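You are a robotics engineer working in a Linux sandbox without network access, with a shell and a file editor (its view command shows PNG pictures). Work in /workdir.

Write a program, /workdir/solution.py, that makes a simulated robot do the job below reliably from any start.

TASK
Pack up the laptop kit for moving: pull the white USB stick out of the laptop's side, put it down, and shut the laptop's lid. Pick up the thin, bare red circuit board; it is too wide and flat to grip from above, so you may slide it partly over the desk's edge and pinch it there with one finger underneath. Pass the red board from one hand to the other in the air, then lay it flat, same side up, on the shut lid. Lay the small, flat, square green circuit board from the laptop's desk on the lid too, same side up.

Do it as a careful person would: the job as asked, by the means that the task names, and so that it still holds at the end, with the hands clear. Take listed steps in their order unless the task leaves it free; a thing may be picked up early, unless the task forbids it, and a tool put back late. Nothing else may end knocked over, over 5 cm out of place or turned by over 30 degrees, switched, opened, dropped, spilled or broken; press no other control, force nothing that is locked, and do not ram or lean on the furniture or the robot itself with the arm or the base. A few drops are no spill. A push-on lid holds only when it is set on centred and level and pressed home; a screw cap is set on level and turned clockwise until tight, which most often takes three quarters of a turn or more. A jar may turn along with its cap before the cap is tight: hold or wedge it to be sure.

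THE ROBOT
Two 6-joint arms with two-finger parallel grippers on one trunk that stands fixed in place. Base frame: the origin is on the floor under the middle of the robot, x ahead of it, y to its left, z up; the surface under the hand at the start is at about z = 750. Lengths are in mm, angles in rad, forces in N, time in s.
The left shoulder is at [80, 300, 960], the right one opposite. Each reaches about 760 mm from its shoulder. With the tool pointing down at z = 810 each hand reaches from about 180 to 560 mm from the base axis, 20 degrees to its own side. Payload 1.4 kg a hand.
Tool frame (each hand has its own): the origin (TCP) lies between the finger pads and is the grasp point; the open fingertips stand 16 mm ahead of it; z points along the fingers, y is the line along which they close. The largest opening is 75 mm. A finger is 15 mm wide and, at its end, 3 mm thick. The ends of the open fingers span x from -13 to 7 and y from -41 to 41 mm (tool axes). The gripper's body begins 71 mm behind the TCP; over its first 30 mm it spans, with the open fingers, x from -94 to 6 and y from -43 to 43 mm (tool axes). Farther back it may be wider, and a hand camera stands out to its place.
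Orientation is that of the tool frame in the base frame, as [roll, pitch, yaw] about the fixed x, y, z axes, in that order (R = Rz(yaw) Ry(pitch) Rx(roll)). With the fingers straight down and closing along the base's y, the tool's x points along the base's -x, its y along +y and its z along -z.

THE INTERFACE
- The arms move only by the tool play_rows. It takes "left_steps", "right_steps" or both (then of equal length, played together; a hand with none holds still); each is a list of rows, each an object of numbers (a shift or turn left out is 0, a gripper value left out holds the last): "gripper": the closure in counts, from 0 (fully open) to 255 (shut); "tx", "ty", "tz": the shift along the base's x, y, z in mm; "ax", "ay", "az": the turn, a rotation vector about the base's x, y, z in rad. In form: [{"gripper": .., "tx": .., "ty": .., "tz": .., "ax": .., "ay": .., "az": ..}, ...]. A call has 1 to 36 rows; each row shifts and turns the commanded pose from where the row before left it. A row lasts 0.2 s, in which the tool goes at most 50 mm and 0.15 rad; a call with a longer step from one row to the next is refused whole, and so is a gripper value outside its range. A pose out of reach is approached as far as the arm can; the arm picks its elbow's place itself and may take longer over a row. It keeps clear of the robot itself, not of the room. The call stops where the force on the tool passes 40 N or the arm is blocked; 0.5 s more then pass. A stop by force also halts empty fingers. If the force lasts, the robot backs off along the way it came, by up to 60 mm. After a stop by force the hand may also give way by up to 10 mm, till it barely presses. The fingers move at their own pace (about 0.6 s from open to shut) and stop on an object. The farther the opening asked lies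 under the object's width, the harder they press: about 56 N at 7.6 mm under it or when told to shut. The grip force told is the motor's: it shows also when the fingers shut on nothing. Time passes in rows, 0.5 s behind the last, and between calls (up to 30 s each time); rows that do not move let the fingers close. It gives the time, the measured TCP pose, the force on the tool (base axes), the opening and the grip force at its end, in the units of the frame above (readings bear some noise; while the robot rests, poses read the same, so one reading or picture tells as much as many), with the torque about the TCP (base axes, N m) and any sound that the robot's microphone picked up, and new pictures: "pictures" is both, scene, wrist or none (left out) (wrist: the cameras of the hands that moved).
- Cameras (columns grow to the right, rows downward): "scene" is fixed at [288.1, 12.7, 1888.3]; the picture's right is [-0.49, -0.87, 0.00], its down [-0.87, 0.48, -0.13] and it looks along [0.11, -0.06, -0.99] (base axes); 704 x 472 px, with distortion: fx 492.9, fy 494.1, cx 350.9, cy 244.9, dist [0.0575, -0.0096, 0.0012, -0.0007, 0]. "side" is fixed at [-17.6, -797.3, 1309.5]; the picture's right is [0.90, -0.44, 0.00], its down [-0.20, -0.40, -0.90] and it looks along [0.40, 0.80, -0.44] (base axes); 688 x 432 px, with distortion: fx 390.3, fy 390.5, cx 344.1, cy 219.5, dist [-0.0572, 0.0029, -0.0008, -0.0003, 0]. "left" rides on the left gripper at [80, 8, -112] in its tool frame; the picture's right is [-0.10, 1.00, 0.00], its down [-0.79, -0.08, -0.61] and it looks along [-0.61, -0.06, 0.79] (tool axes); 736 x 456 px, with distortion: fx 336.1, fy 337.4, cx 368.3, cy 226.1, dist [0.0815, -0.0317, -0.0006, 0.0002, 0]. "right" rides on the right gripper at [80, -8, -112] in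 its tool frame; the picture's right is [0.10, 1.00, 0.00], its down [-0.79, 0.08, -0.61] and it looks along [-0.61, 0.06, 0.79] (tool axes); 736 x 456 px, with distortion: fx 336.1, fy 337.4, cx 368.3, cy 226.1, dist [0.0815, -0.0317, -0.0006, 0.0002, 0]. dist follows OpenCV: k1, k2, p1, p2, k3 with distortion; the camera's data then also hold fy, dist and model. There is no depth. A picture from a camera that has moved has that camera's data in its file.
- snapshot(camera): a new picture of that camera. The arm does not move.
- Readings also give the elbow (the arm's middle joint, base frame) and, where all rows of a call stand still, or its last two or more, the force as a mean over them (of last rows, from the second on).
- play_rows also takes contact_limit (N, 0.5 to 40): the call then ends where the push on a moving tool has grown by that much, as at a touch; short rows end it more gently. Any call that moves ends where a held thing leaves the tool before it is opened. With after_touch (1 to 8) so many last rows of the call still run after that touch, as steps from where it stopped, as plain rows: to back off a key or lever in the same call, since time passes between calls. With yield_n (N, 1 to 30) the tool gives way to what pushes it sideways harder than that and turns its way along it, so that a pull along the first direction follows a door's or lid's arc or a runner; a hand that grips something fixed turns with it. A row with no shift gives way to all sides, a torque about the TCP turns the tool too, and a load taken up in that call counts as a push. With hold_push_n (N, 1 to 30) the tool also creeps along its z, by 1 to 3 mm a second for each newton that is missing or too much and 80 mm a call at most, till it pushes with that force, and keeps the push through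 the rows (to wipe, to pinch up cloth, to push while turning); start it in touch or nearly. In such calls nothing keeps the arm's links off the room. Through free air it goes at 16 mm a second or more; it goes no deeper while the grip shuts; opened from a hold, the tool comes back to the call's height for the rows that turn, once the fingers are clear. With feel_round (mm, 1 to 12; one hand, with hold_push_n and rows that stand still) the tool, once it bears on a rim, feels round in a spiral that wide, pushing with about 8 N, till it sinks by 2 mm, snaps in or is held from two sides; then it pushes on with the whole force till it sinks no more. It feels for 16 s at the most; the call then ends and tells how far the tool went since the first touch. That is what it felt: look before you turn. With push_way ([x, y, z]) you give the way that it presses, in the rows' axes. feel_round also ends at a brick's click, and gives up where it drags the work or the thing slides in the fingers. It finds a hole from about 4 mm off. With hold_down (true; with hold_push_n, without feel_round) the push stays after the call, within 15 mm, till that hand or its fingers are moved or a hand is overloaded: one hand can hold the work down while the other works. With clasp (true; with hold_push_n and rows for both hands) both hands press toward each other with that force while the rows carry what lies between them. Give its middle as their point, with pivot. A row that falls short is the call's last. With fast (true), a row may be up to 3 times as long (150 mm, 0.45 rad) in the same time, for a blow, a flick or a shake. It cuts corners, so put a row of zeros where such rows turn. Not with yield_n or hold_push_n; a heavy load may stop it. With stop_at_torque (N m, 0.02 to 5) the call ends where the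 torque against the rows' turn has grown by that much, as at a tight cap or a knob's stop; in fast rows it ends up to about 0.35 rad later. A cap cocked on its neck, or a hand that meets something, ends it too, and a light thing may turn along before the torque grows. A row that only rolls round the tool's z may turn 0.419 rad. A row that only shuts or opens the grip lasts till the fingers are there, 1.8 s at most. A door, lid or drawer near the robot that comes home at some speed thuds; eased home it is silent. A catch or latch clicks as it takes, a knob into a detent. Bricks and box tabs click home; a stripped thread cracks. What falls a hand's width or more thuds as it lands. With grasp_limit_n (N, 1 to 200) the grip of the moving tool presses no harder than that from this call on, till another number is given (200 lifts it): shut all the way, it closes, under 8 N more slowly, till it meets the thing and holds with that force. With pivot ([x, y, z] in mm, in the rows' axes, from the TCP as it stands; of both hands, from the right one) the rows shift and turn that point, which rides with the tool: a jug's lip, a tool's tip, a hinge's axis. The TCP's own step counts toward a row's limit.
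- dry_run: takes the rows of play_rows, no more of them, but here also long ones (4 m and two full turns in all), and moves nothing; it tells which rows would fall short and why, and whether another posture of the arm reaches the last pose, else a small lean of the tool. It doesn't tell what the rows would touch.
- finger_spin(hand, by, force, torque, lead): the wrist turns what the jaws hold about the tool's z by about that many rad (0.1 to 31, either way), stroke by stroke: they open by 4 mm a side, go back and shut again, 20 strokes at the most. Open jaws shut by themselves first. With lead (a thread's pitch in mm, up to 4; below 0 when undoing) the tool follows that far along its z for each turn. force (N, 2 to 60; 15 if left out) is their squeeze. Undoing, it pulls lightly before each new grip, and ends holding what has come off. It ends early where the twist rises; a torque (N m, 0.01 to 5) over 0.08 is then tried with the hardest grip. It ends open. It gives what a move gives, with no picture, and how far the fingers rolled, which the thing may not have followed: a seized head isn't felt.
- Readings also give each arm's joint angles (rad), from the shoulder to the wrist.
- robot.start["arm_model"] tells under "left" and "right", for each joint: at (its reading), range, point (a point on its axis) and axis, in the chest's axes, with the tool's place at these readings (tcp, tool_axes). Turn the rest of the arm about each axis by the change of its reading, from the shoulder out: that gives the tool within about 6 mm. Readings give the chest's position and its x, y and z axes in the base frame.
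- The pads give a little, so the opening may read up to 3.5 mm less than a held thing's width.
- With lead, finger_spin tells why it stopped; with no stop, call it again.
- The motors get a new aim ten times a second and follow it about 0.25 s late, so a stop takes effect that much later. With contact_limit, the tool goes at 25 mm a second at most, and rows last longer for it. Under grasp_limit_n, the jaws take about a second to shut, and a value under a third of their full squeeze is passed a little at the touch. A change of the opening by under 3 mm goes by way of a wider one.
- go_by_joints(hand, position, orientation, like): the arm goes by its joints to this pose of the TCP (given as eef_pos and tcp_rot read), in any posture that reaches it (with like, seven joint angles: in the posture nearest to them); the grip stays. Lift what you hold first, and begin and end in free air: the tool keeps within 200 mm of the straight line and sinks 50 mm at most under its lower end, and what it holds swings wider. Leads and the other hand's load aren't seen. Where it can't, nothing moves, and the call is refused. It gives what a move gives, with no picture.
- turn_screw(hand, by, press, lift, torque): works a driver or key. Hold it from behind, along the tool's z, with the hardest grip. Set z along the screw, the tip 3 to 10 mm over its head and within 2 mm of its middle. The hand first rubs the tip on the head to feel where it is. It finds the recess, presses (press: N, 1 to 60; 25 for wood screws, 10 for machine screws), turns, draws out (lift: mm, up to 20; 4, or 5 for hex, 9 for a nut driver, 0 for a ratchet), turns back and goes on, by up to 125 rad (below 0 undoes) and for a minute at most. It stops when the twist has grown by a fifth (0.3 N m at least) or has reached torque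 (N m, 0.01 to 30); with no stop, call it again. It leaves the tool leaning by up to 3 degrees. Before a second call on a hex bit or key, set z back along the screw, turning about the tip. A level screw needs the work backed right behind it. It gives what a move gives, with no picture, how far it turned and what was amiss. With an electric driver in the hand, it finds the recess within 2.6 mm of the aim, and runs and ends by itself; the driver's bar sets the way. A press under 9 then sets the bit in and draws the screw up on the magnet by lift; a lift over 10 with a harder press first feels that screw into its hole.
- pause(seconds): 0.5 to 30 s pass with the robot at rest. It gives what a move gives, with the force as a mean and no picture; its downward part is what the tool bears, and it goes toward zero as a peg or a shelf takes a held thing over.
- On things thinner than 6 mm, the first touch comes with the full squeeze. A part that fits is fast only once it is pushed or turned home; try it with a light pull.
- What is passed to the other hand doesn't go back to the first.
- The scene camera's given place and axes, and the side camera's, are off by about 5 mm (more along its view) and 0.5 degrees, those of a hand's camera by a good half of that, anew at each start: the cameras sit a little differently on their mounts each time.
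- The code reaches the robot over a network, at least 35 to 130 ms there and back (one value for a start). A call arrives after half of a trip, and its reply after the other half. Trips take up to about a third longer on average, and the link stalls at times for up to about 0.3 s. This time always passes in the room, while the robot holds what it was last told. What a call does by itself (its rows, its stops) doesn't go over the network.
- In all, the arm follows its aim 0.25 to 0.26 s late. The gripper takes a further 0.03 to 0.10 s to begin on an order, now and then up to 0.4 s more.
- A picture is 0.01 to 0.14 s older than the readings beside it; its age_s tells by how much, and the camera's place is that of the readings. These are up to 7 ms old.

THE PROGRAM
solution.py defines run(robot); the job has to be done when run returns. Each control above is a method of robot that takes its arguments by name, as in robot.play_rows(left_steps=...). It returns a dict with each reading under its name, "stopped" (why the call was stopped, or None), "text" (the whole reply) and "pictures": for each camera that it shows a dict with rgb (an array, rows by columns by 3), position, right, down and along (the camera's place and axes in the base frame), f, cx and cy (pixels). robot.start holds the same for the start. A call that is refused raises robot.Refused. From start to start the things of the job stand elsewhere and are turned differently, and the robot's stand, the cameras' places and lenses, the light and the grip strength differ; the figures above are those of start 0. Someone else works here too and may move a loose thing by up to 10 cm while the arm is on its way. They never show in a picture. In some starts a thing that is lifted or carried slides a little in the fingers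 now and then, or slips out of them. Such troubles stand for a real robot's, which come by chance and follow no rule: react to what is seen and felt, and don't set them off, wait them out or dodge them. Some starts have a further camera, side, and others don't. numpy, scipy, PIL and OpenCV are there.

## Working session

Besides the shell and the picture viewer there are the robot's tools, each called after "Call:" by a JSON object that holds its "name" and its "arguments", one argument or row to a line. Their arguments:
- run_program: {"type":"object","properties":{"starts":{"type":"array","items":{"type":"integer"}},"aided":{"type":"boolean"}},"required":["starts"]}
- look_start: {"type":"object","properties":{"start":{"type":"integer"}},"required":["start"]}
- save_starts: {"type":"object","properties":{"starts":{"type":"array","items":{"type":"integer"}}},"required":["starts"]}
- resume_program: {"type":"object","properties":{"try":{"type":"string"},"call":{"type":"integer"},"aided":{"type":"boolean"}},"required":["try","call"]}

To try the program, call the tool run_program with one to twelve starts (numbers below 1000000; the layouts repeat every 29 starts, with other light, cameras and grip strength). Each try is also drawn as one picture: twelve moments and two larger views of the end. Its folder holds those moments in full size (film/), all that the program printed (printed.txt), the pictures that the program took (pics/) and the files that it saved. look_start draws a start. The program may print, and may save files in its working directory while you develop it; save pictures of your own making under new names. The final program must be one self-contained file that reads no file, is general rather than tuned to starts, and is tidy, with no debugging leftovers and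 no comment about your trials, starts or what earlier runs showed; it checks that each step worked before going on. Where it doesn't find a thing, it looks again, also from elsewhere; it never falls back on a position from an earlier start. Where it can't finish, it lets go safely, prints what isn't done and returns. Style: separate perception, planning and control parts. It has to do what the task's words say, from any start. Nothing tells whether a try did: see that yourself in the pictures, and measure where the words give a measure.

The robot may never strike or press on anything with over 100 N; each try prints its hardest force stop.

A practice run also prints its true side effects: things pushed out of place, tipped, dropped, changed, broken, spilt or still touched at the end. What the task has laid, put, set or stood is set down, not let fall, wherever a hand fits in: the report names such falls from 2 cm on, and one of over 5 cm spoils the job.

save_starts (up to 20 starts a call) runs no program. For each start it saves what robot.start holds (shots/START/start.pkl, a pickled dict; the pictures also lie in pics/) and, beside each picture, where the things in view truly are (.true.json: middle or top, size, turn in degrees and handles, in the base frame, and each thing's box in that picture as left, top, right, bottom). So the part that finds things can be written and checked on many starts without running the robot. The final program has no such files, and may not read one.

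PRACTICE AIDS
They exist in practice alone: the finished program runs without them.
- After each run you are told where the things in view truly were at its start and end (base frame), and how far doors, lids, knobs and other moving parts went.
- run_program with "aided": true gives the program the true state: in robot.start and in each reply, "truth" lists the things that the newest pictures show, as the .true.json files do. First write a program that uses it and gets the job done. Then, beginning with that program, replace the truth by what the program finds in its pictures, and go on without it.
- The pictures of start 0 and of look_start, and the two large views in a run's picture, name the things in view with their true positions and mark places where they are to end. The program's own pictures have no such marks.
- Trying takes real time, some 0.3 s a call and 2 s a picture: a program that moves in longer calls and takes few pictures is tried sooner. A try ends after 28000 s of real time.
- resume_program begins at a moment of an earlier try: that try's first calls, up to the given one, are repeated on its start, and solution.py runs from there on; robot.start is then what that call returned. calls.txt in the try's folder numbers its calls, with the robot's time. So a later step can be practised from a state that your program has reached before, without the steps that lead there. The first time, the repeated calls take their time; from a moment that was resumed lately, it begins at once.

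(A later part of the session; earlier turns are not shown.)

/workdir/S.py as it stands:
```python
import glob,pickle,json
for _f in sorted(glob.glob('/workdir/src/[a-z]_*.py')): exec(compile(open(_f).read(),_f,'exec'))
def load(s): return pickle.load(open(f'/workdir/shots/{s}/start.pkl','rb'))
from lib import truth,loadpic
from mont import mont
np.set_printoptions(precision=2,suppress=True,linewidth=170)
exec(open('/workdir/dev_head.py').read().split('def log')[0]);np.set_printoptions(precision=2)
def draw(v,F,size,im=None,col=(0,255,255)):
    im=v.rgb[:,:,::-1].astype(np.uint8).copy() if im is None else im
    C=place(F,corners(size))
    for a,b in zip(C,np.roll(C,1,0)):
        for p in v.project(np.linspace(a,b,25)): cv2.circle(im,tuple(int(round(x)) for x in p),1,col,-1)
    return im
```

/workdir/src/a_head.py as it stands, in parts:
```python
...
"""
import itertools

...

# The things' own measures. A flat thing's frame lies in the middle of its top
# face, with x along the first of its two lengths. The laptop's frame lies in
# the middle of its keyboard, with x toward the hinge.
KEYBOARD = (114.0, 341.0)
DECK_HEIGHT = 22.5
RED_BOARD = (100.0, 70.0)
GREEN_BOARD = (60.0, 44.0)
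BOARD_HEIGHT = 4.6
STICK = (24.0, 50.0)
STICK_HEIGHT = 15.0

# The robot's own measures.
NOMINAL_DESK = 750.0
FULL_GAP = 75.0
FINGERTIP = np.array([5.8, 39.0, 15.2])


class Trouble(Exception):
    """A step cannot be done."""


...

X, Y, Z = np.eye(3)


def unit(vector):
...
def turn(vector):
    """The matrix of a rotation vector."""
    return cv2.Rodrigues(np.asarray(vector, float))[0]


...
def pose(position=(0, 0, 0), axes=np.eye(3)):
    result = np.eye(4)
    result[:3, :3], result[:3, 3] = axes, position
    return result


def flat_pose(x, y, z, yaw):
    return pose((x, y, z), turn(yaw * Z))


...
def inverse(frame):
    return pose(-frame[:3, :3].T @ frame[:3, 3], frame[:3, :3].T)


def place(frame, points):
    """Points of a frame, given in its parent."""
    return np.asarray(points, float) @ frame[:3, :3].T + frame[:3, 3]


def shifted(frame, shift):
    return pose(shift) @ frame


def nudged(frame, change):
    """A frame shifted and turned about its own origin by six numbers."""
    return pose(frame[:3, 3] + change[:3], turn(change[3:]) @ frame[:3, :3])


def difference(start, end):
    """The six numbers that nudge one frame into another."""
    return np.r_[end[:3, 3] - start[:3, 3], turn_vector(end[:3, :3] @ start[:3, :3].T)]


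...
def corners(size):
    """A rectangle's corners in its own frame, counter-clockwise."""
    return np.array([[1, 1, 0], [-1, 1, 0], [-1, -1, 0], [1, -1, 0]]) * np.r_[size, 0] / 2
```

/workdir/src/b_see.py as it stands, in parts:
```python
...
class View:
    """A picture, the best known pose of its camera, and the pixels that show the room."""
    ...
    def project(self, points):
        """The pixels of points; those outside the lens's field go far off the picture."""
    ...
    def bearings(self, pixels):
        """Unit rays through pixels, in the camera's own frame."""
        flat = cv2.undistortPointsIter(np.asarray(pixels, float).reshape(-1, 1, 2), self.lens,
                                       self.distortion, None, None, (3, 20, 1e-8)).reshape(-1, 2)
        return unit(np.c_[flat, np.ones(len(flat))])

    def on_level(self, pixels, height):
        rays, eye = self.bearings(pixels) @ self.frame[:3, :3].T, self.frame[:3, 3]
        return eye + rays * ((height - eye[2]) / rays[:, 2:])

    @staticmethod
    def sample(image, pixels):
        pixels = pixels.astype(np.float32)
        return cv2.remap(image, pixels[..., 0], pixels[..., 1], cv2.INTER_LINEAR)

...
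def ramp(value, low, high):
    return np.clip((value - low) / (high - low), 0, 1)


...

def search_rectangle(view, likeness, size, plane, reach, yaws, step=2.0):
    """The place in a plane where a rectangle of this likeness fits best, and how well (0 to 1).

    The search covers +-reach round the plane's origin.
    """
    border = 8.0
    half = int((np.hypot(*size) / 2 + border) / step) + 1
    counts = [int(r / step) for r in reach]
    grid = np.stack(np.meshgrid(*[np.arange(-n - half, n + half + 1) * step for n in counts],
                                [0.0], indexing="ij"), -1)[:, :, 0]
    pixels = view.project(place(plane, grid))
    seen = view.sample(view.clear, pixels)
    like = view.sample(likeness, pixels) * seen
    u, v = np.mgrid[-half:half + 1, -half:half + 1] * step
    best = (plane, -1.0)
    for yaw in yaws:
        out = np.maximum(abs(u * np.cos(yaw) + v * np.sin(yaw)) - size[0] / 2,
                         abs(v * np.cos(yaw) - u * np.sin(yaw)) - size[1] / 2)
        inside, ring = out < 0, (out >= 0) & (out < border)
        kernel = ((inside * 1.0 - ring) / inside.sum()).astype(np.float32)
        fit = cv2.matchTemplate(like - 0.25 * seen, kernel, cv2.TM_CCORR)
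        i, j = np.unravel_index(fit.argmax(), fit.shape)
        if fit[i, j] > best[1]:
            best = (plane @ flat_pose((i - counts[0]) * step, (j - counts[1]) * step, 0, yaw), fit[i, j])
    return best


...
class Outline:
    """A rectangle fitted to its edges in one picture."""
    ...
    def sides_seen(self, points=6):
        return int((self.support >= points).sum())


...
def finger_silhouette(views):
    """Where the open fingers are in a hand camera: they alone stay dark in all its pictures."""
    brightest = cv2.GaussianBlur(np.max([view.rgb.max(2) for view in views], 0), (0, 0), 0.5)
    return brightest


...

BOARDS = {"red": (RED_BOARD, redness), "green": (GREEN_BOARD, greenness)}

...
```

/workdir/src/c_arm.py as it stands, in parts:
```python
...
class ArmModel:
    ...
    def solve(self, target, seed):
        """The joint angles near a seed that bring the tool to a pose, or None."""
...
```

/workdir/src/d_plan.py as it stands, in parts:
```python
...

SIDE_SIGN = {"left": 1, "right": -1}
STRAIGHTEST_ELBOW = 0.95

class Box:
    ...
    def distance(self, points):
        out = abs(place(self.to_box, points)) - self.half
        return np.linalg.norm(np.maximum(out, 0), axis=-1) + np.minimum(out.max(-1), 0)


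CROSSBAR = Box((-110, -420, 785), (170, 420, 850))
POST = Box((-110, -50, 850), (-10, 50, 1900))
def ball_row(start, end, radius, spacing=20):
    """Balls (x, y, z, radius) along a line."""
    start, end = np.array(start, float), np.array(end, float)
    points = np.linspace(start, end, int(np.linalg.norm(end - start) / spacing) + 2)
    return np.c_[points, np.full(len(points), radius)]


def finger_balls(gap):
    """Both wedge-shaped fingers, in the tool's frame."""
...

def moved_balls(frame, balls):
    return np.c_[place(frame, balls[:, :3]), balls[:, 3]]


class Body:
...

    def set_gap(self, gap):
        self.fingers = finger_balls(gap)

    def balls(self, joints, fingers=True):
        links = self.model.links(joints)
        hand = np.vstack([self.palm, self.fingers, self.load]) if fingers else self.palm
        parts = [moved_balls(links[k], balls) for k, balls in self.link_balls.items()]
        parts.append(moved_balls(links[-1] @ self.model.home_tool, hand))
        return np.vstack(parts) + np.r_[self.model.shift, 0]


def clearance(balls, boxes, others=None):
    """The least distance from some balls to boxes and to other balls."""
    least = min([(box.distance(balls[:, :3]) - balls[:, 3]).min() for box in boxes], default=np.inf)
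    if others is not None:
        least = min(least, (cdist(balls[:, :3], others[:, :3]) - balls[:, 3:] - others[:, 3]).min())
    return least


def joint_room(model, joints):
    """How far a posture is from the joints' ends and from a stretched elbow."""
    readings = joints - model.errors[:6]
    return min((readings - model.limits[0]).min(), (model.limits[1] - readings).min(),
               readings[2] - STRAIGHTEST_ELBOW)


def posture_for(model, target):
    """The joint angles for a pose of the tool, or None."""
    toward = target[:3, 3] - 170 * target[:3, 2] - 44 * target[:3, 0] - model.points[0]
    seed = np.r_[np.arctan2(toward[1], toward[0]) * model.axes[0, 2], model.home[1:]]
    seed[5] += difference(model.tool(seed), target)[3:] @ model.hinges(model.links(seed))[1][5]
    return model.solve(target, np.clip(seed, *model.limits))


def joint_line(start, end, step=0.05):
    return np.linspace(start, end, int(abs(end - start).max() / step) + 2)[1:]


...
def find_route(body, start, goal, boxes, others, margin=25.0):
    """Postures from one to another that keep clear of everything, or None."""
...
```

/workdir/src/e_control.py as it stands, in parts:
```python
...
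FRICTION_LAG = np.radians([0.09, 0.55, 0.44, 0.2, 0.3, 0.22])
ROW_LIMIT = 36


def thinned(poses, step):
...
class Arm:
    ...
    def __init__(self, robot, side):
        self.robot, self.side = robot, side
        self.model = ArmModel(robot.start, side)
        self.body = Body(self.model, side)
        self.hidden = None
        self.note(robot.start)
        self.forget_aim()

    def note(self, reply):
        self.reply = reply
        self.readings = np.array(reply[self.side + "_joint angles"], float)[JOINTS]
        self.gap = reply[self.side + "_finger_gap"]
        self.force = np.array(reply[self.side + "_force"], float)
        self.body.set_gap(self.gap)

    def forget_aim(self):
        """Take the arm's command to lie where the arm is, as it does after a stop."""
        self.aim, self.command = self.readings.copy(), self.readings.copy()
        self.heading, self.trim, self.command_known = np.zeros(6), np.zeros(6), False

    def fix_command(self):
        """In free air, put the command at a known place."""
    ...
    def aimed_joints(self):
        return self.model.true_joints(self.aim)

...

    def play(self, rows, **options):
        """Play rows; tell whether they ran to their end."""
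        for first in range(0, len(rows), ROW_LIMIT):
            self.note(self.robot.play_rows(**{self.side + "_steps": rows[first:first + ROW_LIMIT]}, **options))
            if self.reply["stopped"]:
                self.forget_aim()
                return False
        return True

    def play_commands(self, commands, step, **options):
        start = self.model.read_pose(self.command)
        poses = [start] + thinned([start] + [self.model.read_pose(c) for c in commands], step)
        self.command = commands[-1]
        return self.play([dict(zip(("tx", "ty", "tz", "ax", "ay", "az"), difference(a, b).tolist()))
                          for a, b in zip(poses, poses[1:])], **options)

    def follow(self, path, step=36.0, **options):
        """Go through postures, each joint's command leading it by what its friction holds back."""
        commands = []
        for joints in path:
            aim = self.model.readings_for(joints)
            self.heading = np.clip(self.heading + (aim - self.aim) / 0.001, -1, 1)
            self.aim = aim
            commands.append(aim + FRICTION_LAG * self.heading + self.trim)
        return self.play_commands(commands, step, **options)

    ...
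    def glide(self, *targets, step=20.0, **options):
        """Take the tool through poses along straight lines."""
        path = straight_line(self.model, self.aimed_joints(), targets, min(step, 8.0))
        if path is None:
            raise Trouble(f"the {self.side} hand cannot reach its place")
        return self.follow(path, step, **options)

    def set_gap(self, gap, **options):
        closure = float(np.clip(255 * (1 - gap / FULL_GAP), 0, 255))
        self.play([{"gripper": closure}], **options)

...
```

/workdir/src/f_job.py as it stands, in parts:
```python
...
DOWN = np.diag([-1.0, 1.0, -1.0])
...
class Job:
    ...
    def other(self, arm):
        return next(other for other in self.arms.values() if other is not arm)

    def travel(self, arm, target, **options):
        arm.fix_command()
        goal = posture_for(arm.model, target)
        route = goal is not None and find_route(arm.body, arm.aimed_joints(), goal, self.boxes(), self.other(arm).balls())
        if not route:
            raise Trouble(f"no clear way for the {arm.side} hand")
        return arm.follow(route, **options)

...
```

View /workdir/v/a.png

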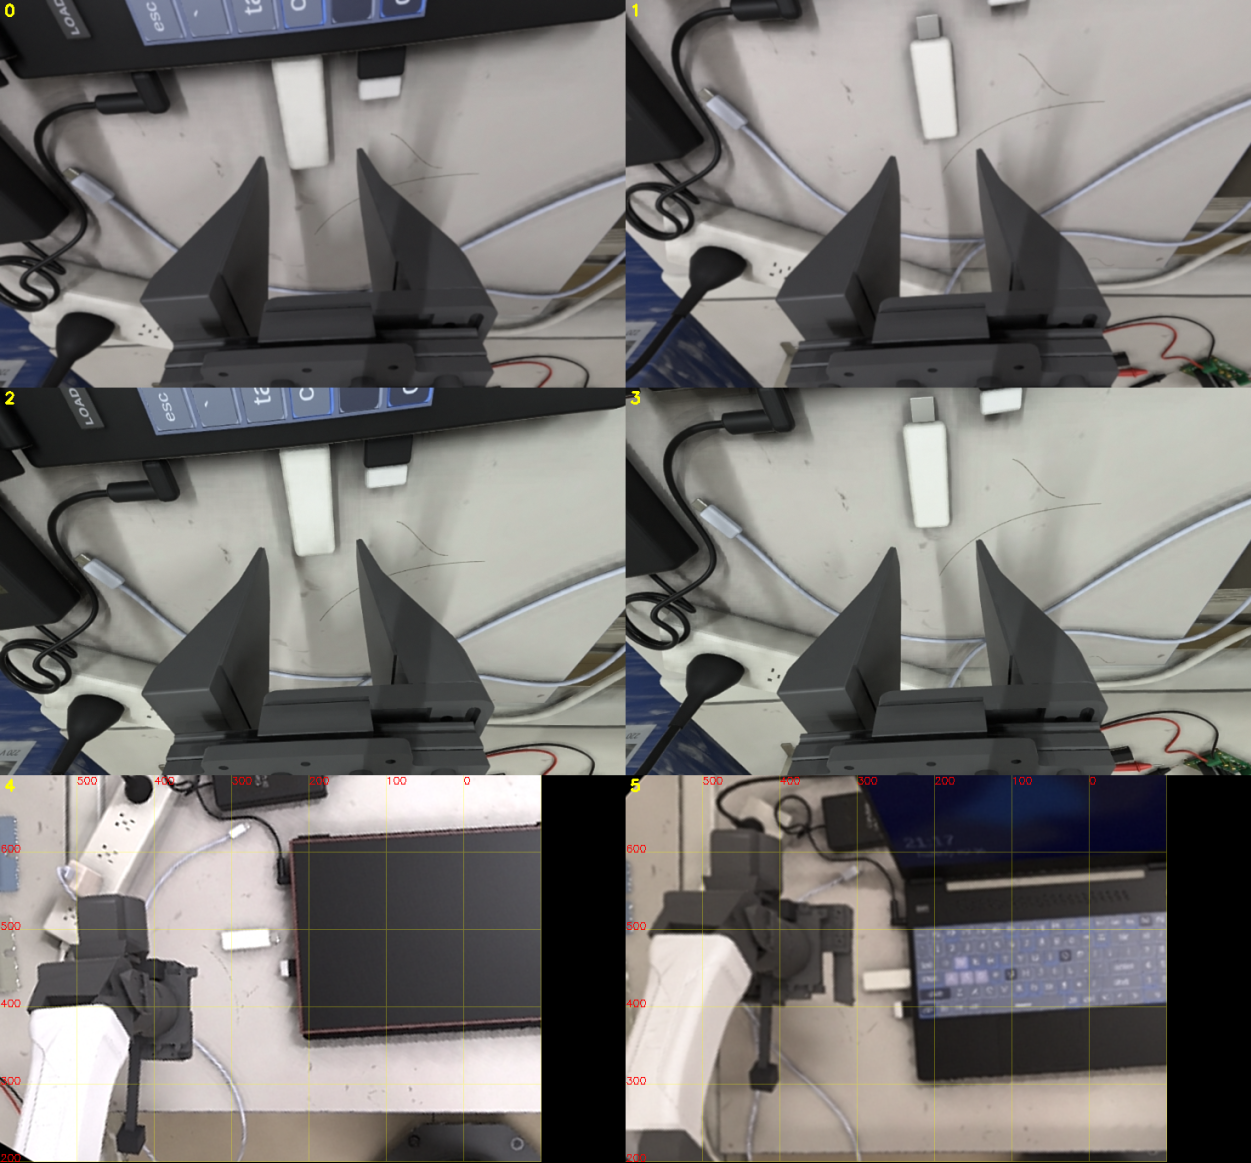

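```bash
cd /workdir && python3 - <<'EOF'
p='src/a_head.py';s=open(p).read()
a=s.index("# The things' own");b=s.index("class Trouble")
s=s[:a]+'''# The things' own measures. A flat thing's frame lies in the middle of its top
# face, with x along the first of its two lengths. The laptop's frame lies in
# the middle of its keyboard, with x toward the hinge and y toward its left side.
KEYBOARD = (114.0, 341.0)
DECK_HEIGHT, DECK_FRONT, DECK_BACK, LAPTOP_WIDTH = 22.5, -137.0, 120.0, 358.0
HINGE = (112.6, 0.0, 2.5)
LID_LENGTH, LID_THICKNESS, LID_STOP = 250.0, 8.0, np.radians(109)
SCREEN, SCREEN_FROM_HINGE = (200.0, 344.0), 138.0
STICK, STICK_THICKNESS, PORT_DEPTH = (60.0, 24.0), 9.0, 7.5
BOARD_SIZES = {"red": (100.0, 70.0), "green": (60.0, 44.0)}
BOARD_THICKNESS = 4.6

# The robot's own measures.
NOMINAL_DESK = 750.0
FULL_GAP = 75.0
FINGERTIP = np.array([5.8, 39.0, 15.2])
SIDE_SIGN = {"left": 1, "right": -1}


'''+s[b:]
s=s.replace('''def difference(start, end):''','''def pivoted(frame, point, vector):
    """A frame turned about one of its own points, by a rotation vector in its own axes."""
    return frame @ pose(point, turn(vector)) @ pose(-np.asarray(point, float))


def difference(start, end):''')
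s+='''

def grid_points(xs, ys):
    return np.stack(np.meshgrid(xs, ys, [0.0], indexing="ij"), -1)[:, :, 0]
'''
s=s.replace("X, Y, Z = np.eye(3)\n","X, Y, Z = np.eye(3)\nDOWN = np.diag([-1.0, 1.0, -1.0])\n")
open(p,'w').write(s)

p='src/b_see.py';s=open(p).read()
s=s[:s.index("BOARDS = {")].rstrip()+'\n'
s=s.replace('''    grid = np.stack(np.meshgrid(*[np.arange(-n - half, n + half + 1) * step for n in counts],
                                [0.0], indexing="ij"), -1)[:, :, 0]
''','''    grid = grid_points(*[np.arange(-n - half, n + half + 1) * step for n in counts])
''')
s=s.replace('''    def on_level(self, pixels, height):
        rays, eye = self.bearings(pixels) @ self.frame[:3, :3].T, self.frame[:3, 3]
        return eye + rays * ((height - eye[2]) / rays[:, 2:])

''','''    def pixels_per_mm(self, point):
        return self.lens[0, 0] / np.linalg.norm(point - self.frame[:3, 3])

    def hide(self, balls):
        """Mark the pixels that show some balls (x, y, z, radius)."""
        for ball, pixel in zip(balls, self.project(balls[:, :3])):
            if pixel.min() > -1000:
                radius = int((ball[3] + 10) * self.pixels_per_mm(ball[:3]))
                cv2.circle(self.clear, (int(pixel[0]), int(pixel[1])), radius, 0.0, -1)

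''')
s=s.replace('''def search_rectangle(''','''def screen_blue(view):
    red, green, blue = view.colours()
    return ramp((blue - red) / (blue + 20), 0.1, 0.2)


def paleness(view, around):
    """How much lighter than the desk round a level frame each pixel is."""
    light = sum(view.colours())
    pixels = view.project(place(around, grid_points(*[np.arange(-60, 61, 5.0)] * 2)))
    seen = view.sample(light, pixels)[view.sample(view.clear, pixels) > 0.99]
    if not len(seen):
        return 0 * light
    return ramp(light / np.median(seen[seen >= 0.55 * seen.max()]), 0.9, 1.15).astype(np.float32)


def search_rectangle(''')
s+='''

def find_lid_angle(view, desk):
    """The lid's angle that explains best how much of the keyboard and the screen is seen."""
    blue = (screen_blue(view) - 0.4) * view.clear

    def paint(canvas, frame, size, value):
        cv2.fillConvexPoly(canvas, (16 * view.project(place(frame, corners(size)))).astype(np.int32),
                           value, shift=4)

    def agreement(angle):
        canvas, lid = np.zeros(blue.shape, np.float32), desk.lid_frame(angle)
        paint(canvas, desk.keyboard, KEYBOARD, 1.0)
        paint(canvas, lid @ pose(-LID_LENGTH / 2 * X), (LID_LENGTH, LAPTOP_WIDTH), 0.0)
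        if place(inverse(lid), view.frame[:3, 3])[2] < 0:
            paint(canvas, lid @ pose(-SCREEN_FROM_HINGE * X), SCREEN, 1.0)
        return (canvas * blue).sum()

    return max(np.linspace(0, LID_STOP, 56), key=agreement)


def find_stick(view, guess, reach, yaw_range):
    """The frame of the white stick's body near a guess, or None."""
    likeness = paleness(view, guess)
    rough, fit = search_rectangle(view, likeness, STICK, guess, reach,
                                  np.arange(-yaw_range, yaw_range + 0.01, 0.1), 1.0)
    return rough if fit > 0.35 else None


BOARD_LIKENESS = {"red": redness, "green": greenness}
ON_A_LEVEL = np.array([4, 4, 0.15, 0.002, 0.002, 0.08])
IN_THE_AIR = np.array([4, 4, 4, 0.05, 0.05, 0.08])


def find_board(view, colour, plane, reach, freedom=ON_A_LEVEL):
    """The outline of a board that lies in or near a plane, within reach of its origin, or None."""
    size, likeness = BOARD_SIZES[colour], BOARD_LIKENESS[colour](view)
    rough, fit = search_rectangle(view, likeness, size, plane, reach, np.radians(range(-90, 90, 5)), 2.5)
    if fit < 0.3:
        return None
    scale = view.pixels_per_mm(rough[:3, 3])
    outline = Outline(view, likeness, size, rough, freedom, (max(6 * scale, 4), max(2.5 * scale, 3)))
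    return outline if outline.sides_seen() >= 3 and outline.support.sum() >= 40 else None


def find_desk_edge(view, height, x_range, y_range):
    """A frame on the desk's front edge, with x pointing onto the desk, or None.

    The edge is the farthest long straight line across the area at which the colour changes.
    """
    step, middle = 0.5, np.mean(y_range)
    xs, ys = np.arange(*x_range, step), np.arange(*y_range, 4.0)
    lines = []
    for slope in np.arange(-0.15, 0.151, 0.005):
        points = grid_points(xs, ys) + height * Z + (slope * (ys - middle))[:, None] * X
        pixels = view.project(points)
        colours, seen = view.sample(view.rgb, pixels), view.sample(view.clear, pixels) > 0.99
        seen = seen[6:] & seen[:-6]
        change = np.minimum(np.linalg.norm(colours[6:] - colours[:-6], axis=2), 200) * seen
        covered = (change > 30).sum(1) > np.maximum(0.55 * seen.sum(1), 20)
        lines.append((covered * change.sum(1), slope))
    strength = np.array([line for line, _ in lines])
    found = np.flatnonzero(strength.max(0))
    if not len(found):
        return None
    strength[:, :max(found[-1] - 10, 0)] = 0
    best, at = np.unravel_index(strength.argmax(), strength.shape)
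    return flat_pose(xs[at + 3], middle, height, -np.arctan(lines[best][1]))


def find_clutter(views, points):
    """For a grid of points on the desk: which are seen to be bare, and which to be covered."""
    bare, seen = np.zeros((2,) + points.shape[:2], bool)
    for view in views:
        pixels = view.project(points)
        colours = view.sample(cv2.merge(view.colours()), pixels)
        clear = view.sample(view.clear, pixels) > 0.99
        if clear.any():
            light = colours.max(2)
            plain = (light > 0.45 * np.percentile(light[clear], 70)) & (np.ptp(colours, axis=2) < 0.22 * light)
            bare |= clear & plain
            seen |= clear
    return bare, seen & ~bare
'''
s=s.replace('''    brightest = cv2.GaussianBlur(np.max([view.rgb.max(2) for view in views], 0), (0, 0), 0.5)
    return brightest
''','''    return cv2.GaussianBlur(np.max([view.rgb.max(2) for view in views], 0), (0, 0), 0.5)
''')
open(p,'w').write(s)

p='src/d_plan.py';s=open(p).read()
s=s.replace('SIDE_SIGN = {"left": 1, "right": -1}\n','')
s=s.replace('''    def set_gap(self, gap):
        self.fingers = finger_balls(gap)

    def balls(self, joints, fingers=True):
        links = self.model.links(joints)
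        hand = np.vstack([self.palm, self.fingers, self.load]) if fingers else self.palm
''','''    def set_gap(self, gap):
        self.fingers = finger_balls(gap)

    def opened(self, gap):
        """The same arm with another opening of its fingers."""
        body = copy.copy(self)
        body.set_gap(gap)
        return body

    def balls(self, joints):
        links = self.model.links(joints)
        hand = np.vstack([self.palm, self.fingers, self.load])
''')
s=s.replace('''    readings = joints - model.errors[:6]
    return min((readings - model.limits[0]).min(), (model.limits[1] - readings).min(),
               readings[2] - STRAIGHTEST_ELBOW)
''','''    both = np.array([joints, joints - model.errors[:6]])
    return min((both - model.limits[0]).min(), (model.limits[1] - both).min(),
               joints[2] - STRAIGHTEST_ELBOW)
''')
s=s.replace('''def joint_line(''','''def comfort(body, tools, boxes, others=None, enough=25.0):
    """The least room that an arm has along some poses, with its joints' room counted as mm too."""
    model, least, joints = body.model, enough, None
    for tool in tools:
        joints = posture_for(model, tool) if joints is None else model.solve(tool, joints)
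        if joints is None:
            return -np.inf
        least = min(least, 10 + 150 * joint_room(model, joints), clearance(body.balls(joints), boxes, others))
    return least


def best_of(options, score, what):
    """The option with the highest score, the earliest of equals; that score must be above zero."""
    scores = [score(option) for option in options]
    if not scores or max(scores) <= 0:
        raise Trouble(f"there is no room to {what}")
    return options[int(np.argmax(scores))]


def joint_line(''')
s=s.replace('''def moved_balls(''','''def board_balls(colour, frame):
    """A board's rim."""
    points = place(frame, corners(BOARD_SIZES[colour]) - BOARD_THICKNESS / 2 * Z)
    return np.vstack([ball_row(a, b, BOARD_THICKNESS / 2) for a, b in zip(points, np.roll(points, 1, 0))])


def board_box(colour, frame):
    half = corners(BOARD_SIZES[colour])[0]
    return Box(-half - BOARD_THICKNESS * Z, half + BOARD_THICKNESS * Z, frame)


def moved_balls(''')
open(p,'w').write(s)
p='src/a_head.py';s=open(p).read();s=s.replace("import itertools","import copy\nimport itertools");open(p,'w').write(s)
EOF
mv src/e_control.py src/f_control.py; mv src/f_job.py old_job.py
cat > src/e_grips.py <<'EOF'


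# ======================================================================
# Planning: the desk, and where the hands go on it
# ======================================================================

OVERHANG = 36.0
PINCH_GAP = 40.0
HANDOVER_DEPTH = 9.0


class Desk:
    """What is known of the desk and the things on it."""

    def __init__(self, keyboard):
        self.keyboard, self.lid_angle = keyboard, LID_STOP
        self.edge = None
        self.boards = {}
        self.clutter = []
        self.bare_points, self.bare_room = np.zeros((0, 3)), np.zeros(0)

    def height(self):
        return self.keyboard[2, 3] - DECK_HEIGHT

    def lid_frame(self, angle):
        return self.keyboard @ pose(HINGE, turn(angle * Y))

    def lid_box(self, angle):
        return Box((-LID_LENGTH, -LAPTOP_WIDTH / 2, 0), (5, LAPTOP_WIDTH / 2, LID_THICKNESS),
                   self.lid_frame(angle))

    def on_lid(self, x=0.0, y=0.0):
        """The frame of a board that lies on the shut lid, this far from its middle."""
        return self.lid_frame(0) @ pose((x - LID_LENGTH / 2, y, LID_THICKNESS + BOARD_THICKNESS))

    def on_desk(self, x, y, yaw=0.0):
        return flat_pose(x, y, self.height() + BOARD_THICKNESS, yaw)

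    def inside_lid(self, point):
        """How far a point is from the shut lid's rim, seen from above; below 0 outside."""
        return ((LID_LENGTH / 2, LAPTOP_WIDTH / 2) - abs(place(inverse(self.on_lid()), point)[:2])).min()

    def support_under(self, point):
        level = self.on_lid() if self.inside_lid(point) > 0 else self.on_desk(0, 0)
        return level[2, 3] - BOARD_THICKNESS

    def overhanging(self, y):
        """The frame of the red board when it sticks out over the desk's edge."""
        along = (y - self.edge[1, 3]) / self.edge[1, 1]
        return self.edge @ pose((BOARD_SIZES["red"][0] / 2 - OVERHANG, along, BOARD_THICKNESS))

    def top(self):
        edge = flat_pose(190, 0, self.height(), 0) if self.edge is None else self.edge
        return Box((0, -1500, -100), (1500, 1500, 0), edge)

    def laptop(self):
        return [Box((DECK_FRONT, -LAPTOP_WIDTH / 2, -DECK_HEIGHT), (DECK_BACK, LAPTOP_WIDTH / 2, 0), self.keyboard),
                self.lid_box(self.lid_angle)]

    def tall_things(self):
        return [CROSSBAR, POST] + self.clutter

    def everything(self):
        return (self.tall_things() + self.laptop() + [self.top()]
                + [board_box(colour, frame) for colour, frame in self.boards.items()])

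    def map_things(self, points, bare, covered):
        """Keep the bare places of a grid, and take wide unknown things to be as high as a mouse."""
        step = points[1, 0, 0] - points[0, 0, 0]
        on_desk = place(inverse(self.edge), points)[..., 0] > 0
        known = np.min([box.distance(points) for box in self.laptop()], 0) < 45
        for colour, frame in self.boards.items():
            known |= board_box(colour, frame).distance(points) < 12
        room = step * cv2.distanceTransform(np.pad(bare & on_desk, 1).astype(np.uint8), cv2.DIST_L2, 5)[1:-1, 1:-1]
        self.bare_points, self.bare_room = points[room > 0], room[room > 0]
        wide = cv2.morphologyEx((covered & on_desk & ~known).astype(np.uint8), cv2.MORPH_OPEN,
                                np.ones((int(20 / step),) * 2))
        count, labels = cv2.connectedComponents(wide)
        self.clutter = [Box(points[labels == k].min(0), points[labels == k].max(0) + 42 * Z)
                        for k in range(1, count)]


def stick_grip(stick):
    """The tool over the stick's outer end, with its camera toward the laptop."""
    return stick @ pose((13, 0, FINGERTIP[2] - STICK_THICKNESS - 2.5), DOWN)


def lid_hook(desk, angle, radius):
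    """The left tool's pose whose shut fingers reach round the lid's side and lie against its back."""
    lid, box, fingers = desk.lid_frame(angle), desk.lid_box(angle), finger_balls(0)
    dip = np.interp(angle, np.radians([30, 100]), np.radians([75, 5]))
    axes = desk.keyboard[:3, :3] @ turn(np.radians(35) * Z) @ turn((dip - np.pi / 2) * X) @ DOWN
    tool = pose(place(lid, (-radius, LAPTOP_WIDTH / 2 - 34, 90)), axes)
    for _ in range(20):
        tool = shifted(tool, -clearance(moved_balls(tool, fingers), [box]) * lid[:3, 2])
    return tool


def lid_approach(desk, radius):
    """The poses that bring the fingers from beside the lid to behind it."""
    angle = min(desk.lid_angle + 0.15, LID_STOP)
    behind = shifted(lid_hook(desk, angle, radius), 12 * desk.lid_frame(angle)[:3, 2])
    return behind @ pose(-100 * Z), behind


def both_ways(board):
    """A board looks the same when turned by half a turn."""
    return [board, board @ flat_pose(0, 0, 0, np.pi)]


def aligned(board, like):
    return max(both_ways(board), key=lambda frame: frame[:3, 0] @ like[:3, 0])


def edge_grip(board, lean=0.0, along=0.0, depth=BOARD_THICKNESS):
    """The tool with a finger at each long edge of a board, its tips this deep below the top face."""
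    upright = board @ pose((along, 0, FINGERTIP[2] - depth + 7 * abs(np.sin(lean))), DOWN)
    return pivoted(upright, FINGERTIP[2] * Z, lean * Y)


def roll_in(grip, side, depth):
    """The poses that bring the fingers round a board nearly as wide as their opening.

    Leaning, one finger comes down well beside the board and slides up against it; as the hand
    then straightens, the other finger has all the spare room to itself.
    """
    spare = (FULL_GAP - BOARD_SIZES["red"][1]) / 2
    tip, lean = (0, side * FULL_GAP / 2, FINGERTIP[2]), side * (depth + 7) / FULL_GAP * X

    def at(outside, lean):
        return pivoted(grip @ pose(side * (outside - spare) * Y), tip, lean)

    return [shifted(at(8, lean), (depth + 9) * Z), at(8, lean), at(-4, lean), at(-6, 0 * lean)]


def slide_line(start, end):
    """A board's frames on its way over the desk; it turns in the middle part of the way."""
    change = difference(start, end)
    return [nudged(start, change * np.repeat([part, ramp(part, 0.1, 0.9)], 3)) for part in np.linspace(0, 1, 11)]


def level_tool(position, heading, dip):
    """The right tool pointing along a heading and a little downward, one finger above the other."""
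    return pose(position, turn((heading - np.pi / 2) * Z) @ turn(-(dip + np.pi / 2) * X))


class Pinch:
    """The poses for pinching the overhanging board from its right side."""

    def __init__(self, desk, board, heading, dip):
        self.board, self.heading, self.dip = board, heading, dip
        board = aligned(board, desk.edge)
        rim = place(inverse(desk.edge) @ board, (-30, -BOARD_SIZES["red"][1] / 2, -BOARD_THICKNESS / 2))
        point = place(desk.edge, (-20, rim[1] + 10, rim[2]))
        self.before = level_tool(point - 30 * desk.edge[:3, 1], heading, dip + 0.26)
        self.around = level_tool(point, heading, dip)
        self.lifted = shifted(self.around, 32 * Z)
        self.over_desk = shifted(self.around, 48 * Z + 60 * desk.edge[:3, 0])
        self.in_hand = inverse(level_tool(point, heading, 0)) @ board

    def room(self, body, desk):
        poses = [self.before, self.around, self.lifted, self.over_desk]
        body = body.opened(PINCH_GAP)
        return min(comfort(body, poses, desk.tall_things()), 15 + comfort(body, poses[:2], [desk.top()]))


def plan_pinch(body, desk, boards):
    """The flattest pinch with enough room, for any of these places of the board."""
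    options = [Pinch(desk, board, heading, dip) for board in boards
               for dip in np.radians([16, 20, 24, 28, 33]) for heading in np.radians([90, 82, 74])]
    return best_of(options, lambda pinch: pinch.room(body, desk) - 12 * pinch.dip, "pinch the red board")


def plan_slide(body, desk, board, goal):
    """Which way round to take the board so that the hand can bring it to its goal."""
    def score(start):
        tools = [edge_grip(frame, 0.2) for frame in slide_line(start, goal)]
        return comfort(body.opened(FULL_GAP), tools, desk.tall_things()) - abs(difference(start, goal)[5])

    return best_of(both_ways(board), score, "slide the red board")


def free_spot(desk, near, keep_off):
    """A bare place for the green board, near a point and away from some balls."""
    room = np.minimum(desk.bare_room, cdist(desk.bare_points[:, :2], keep_off[:, :2]).min(1) - 15)
    reach = np.linalg.norm(desk.bare_points[:, :2] - (60, -300), axis=1)
    score = np.minimum(room, 52) - 0.04 * np.linalg.norm(desk.bare_points - near, axis=1) - (reach > 450) * 100
    if not len(score) or room[score.argmax()] < 38:
        raise Trouble("there is no bare place on the desk")
    return desk.bare_points[score.argmax()]


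def plan_handover(giver, taker, desk, in_hand):
    """The giving tool's pose, low over the lid, at which the other hand can take the board."""
    options = []
    for x, y, heading in itertools.product((-35, -55), (20, -30, -70), np.radians([75, 60, 45])):
        tool = level_tool((0, 0, 0), heading, 0.3)
        options.append(shifted(tool, desk.on_lid(x, y)[:3, 3] + 36 * Z - (tool @ in_hand)[:3, 3]))

    def score(tool):
        room = comfort(giver, [tool, tool @ pose(-50 * Z)], desk.tall_things())
        if room <= 0:
            return room
        others = giver.balls(posture_for(giver.model, tool))[:-len(giver.load)]
        grip = edge_grip(tool @ in_hand, along=8, depth=HANDOVER_DEPTH)
        return min(room, 8 + comfort(taker, [grip], desk.tall_things(), others))

    return best_of(options, score, "pass the board")
EOF
python3 - <<'EOF'
p='/workdir/src/f_control.py';s=open(p).read()
s=s.replace("ROW_LIMIT = 36\n","ROW_LIMIT = 36\nGRIP_FORCE = 35.0\n")
s=s.replace('''        self.hidden = None
''','''        self.partner, self.hidden, self.held = None, None, None
''')
s=s.replace('''        self.force = np.array(reply[self.side + "_force"], float)
''','')
a=s.index("    def play(self");b=s.index("    def play_commands")
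s=s[:a]+'''    def play(self, rows, **options):
        for first in range(0, len(rows), ROW_LIMIT):
            self.note(self.robot.play_rows(**{self.side + "_steps": rows[first:first + ROW_LIMIT]}, **options))
            self.partner.note(self.reply)
            if self.reply["stopped"]:
                self.forget_aim()
                raise Trouble(f"the {self.side} hand was stopped: {self.reply['stopped']}")

'''+s[b:]
s=s.replace("        return self.play([dict(zip((\"tx\", \"ty\", \"tz\", \"ax\", \"ay\", \"az\"), difference(a, b).tolist()))\n                          for a, b","        self.play([dict(zip((\"tx\", \"ty\", \"tz\", \"ax\", \"ay\", \"az\"), difference(a, b).tolist()))\n                   for a, b")
s=s.replace("return self.play_commands(","self.play_commands(").replace("return self.follow(","self.follow(")
a=s.index("    def set_gap")
s=s[:a]+'''    def travel(self, target, boxes, step=36.0):
        """Take the tool to a pose by a way that keeps clear of the boxes and the other arm."""
        self.fix_command()
        goal = posture_for(self.model, target)
        route = goal is not None and find_route(self.body, self.aimed_joints(), goal, boxes, self.partner.balls())
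        if not route:
            raise Trouble(f"there is no clear way for the {self.side} hand")
        self.follow(route, step)

    def set_gap(self, gap):
        self.play([{"gripper": float(np.clip(255 * (1 - gap / FULL_GAP), 0, 255))}], grasp_limit_n=GRIP_FORCE)

    def grip(self, name, width):
        """Close the fingers on a thing of this width, and check that they hold it."""
        self.set_gap(width - 10)
        self.held = (name, width)
        self.check_hold()

    def holds(self):
        return self.held is not None and max(self.held[1] - 5, 2) < self.gap < self.held[1] + 3

    def check_hold(self):
        if not self.holds():
            raise Trouble(f"the {self.side} hand does not hold the {self.held[0]}")

    def release(self, gap=FULL_GAP):
        self.held, self.body.load = None, np.zeros((0, 4))
        self.set_gap(gap)

    def look(self):
        """The hand camera's view."""
        self.play([{}], pictures="wrist")
        return View(self.reply["pictures"][self.side], self.tool() @ self.model.mount, self.hidden)
'''
open(p,'w').write(s)
EOF
python3 -c "
from S import *
print(level_tool((0,0,0),np.radians(82),.3)[:3,:3]);exec(open('dev_head.py').read());print(axes(np.radians(82),.3))
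print(100*edge_grip(np.eye(4),.2))"
```

```text
[[ 0.99 -0.04  0.13]
 [-0.14 -0.29  0.95]
 [ 0.   -0.96 -0.3 ]]
[[ 1.  -0.   0.1]
 [-0.1 -0.3  0.9]
 [ 0.  -1.  -0.3]]
[[ -98.     0.   -19.9  302. ]
 [   0.   100.     0.     0. ]
 [  19.9    0.   -98.  1168.8]
 [   0.     0.     0.   100. ]]
```

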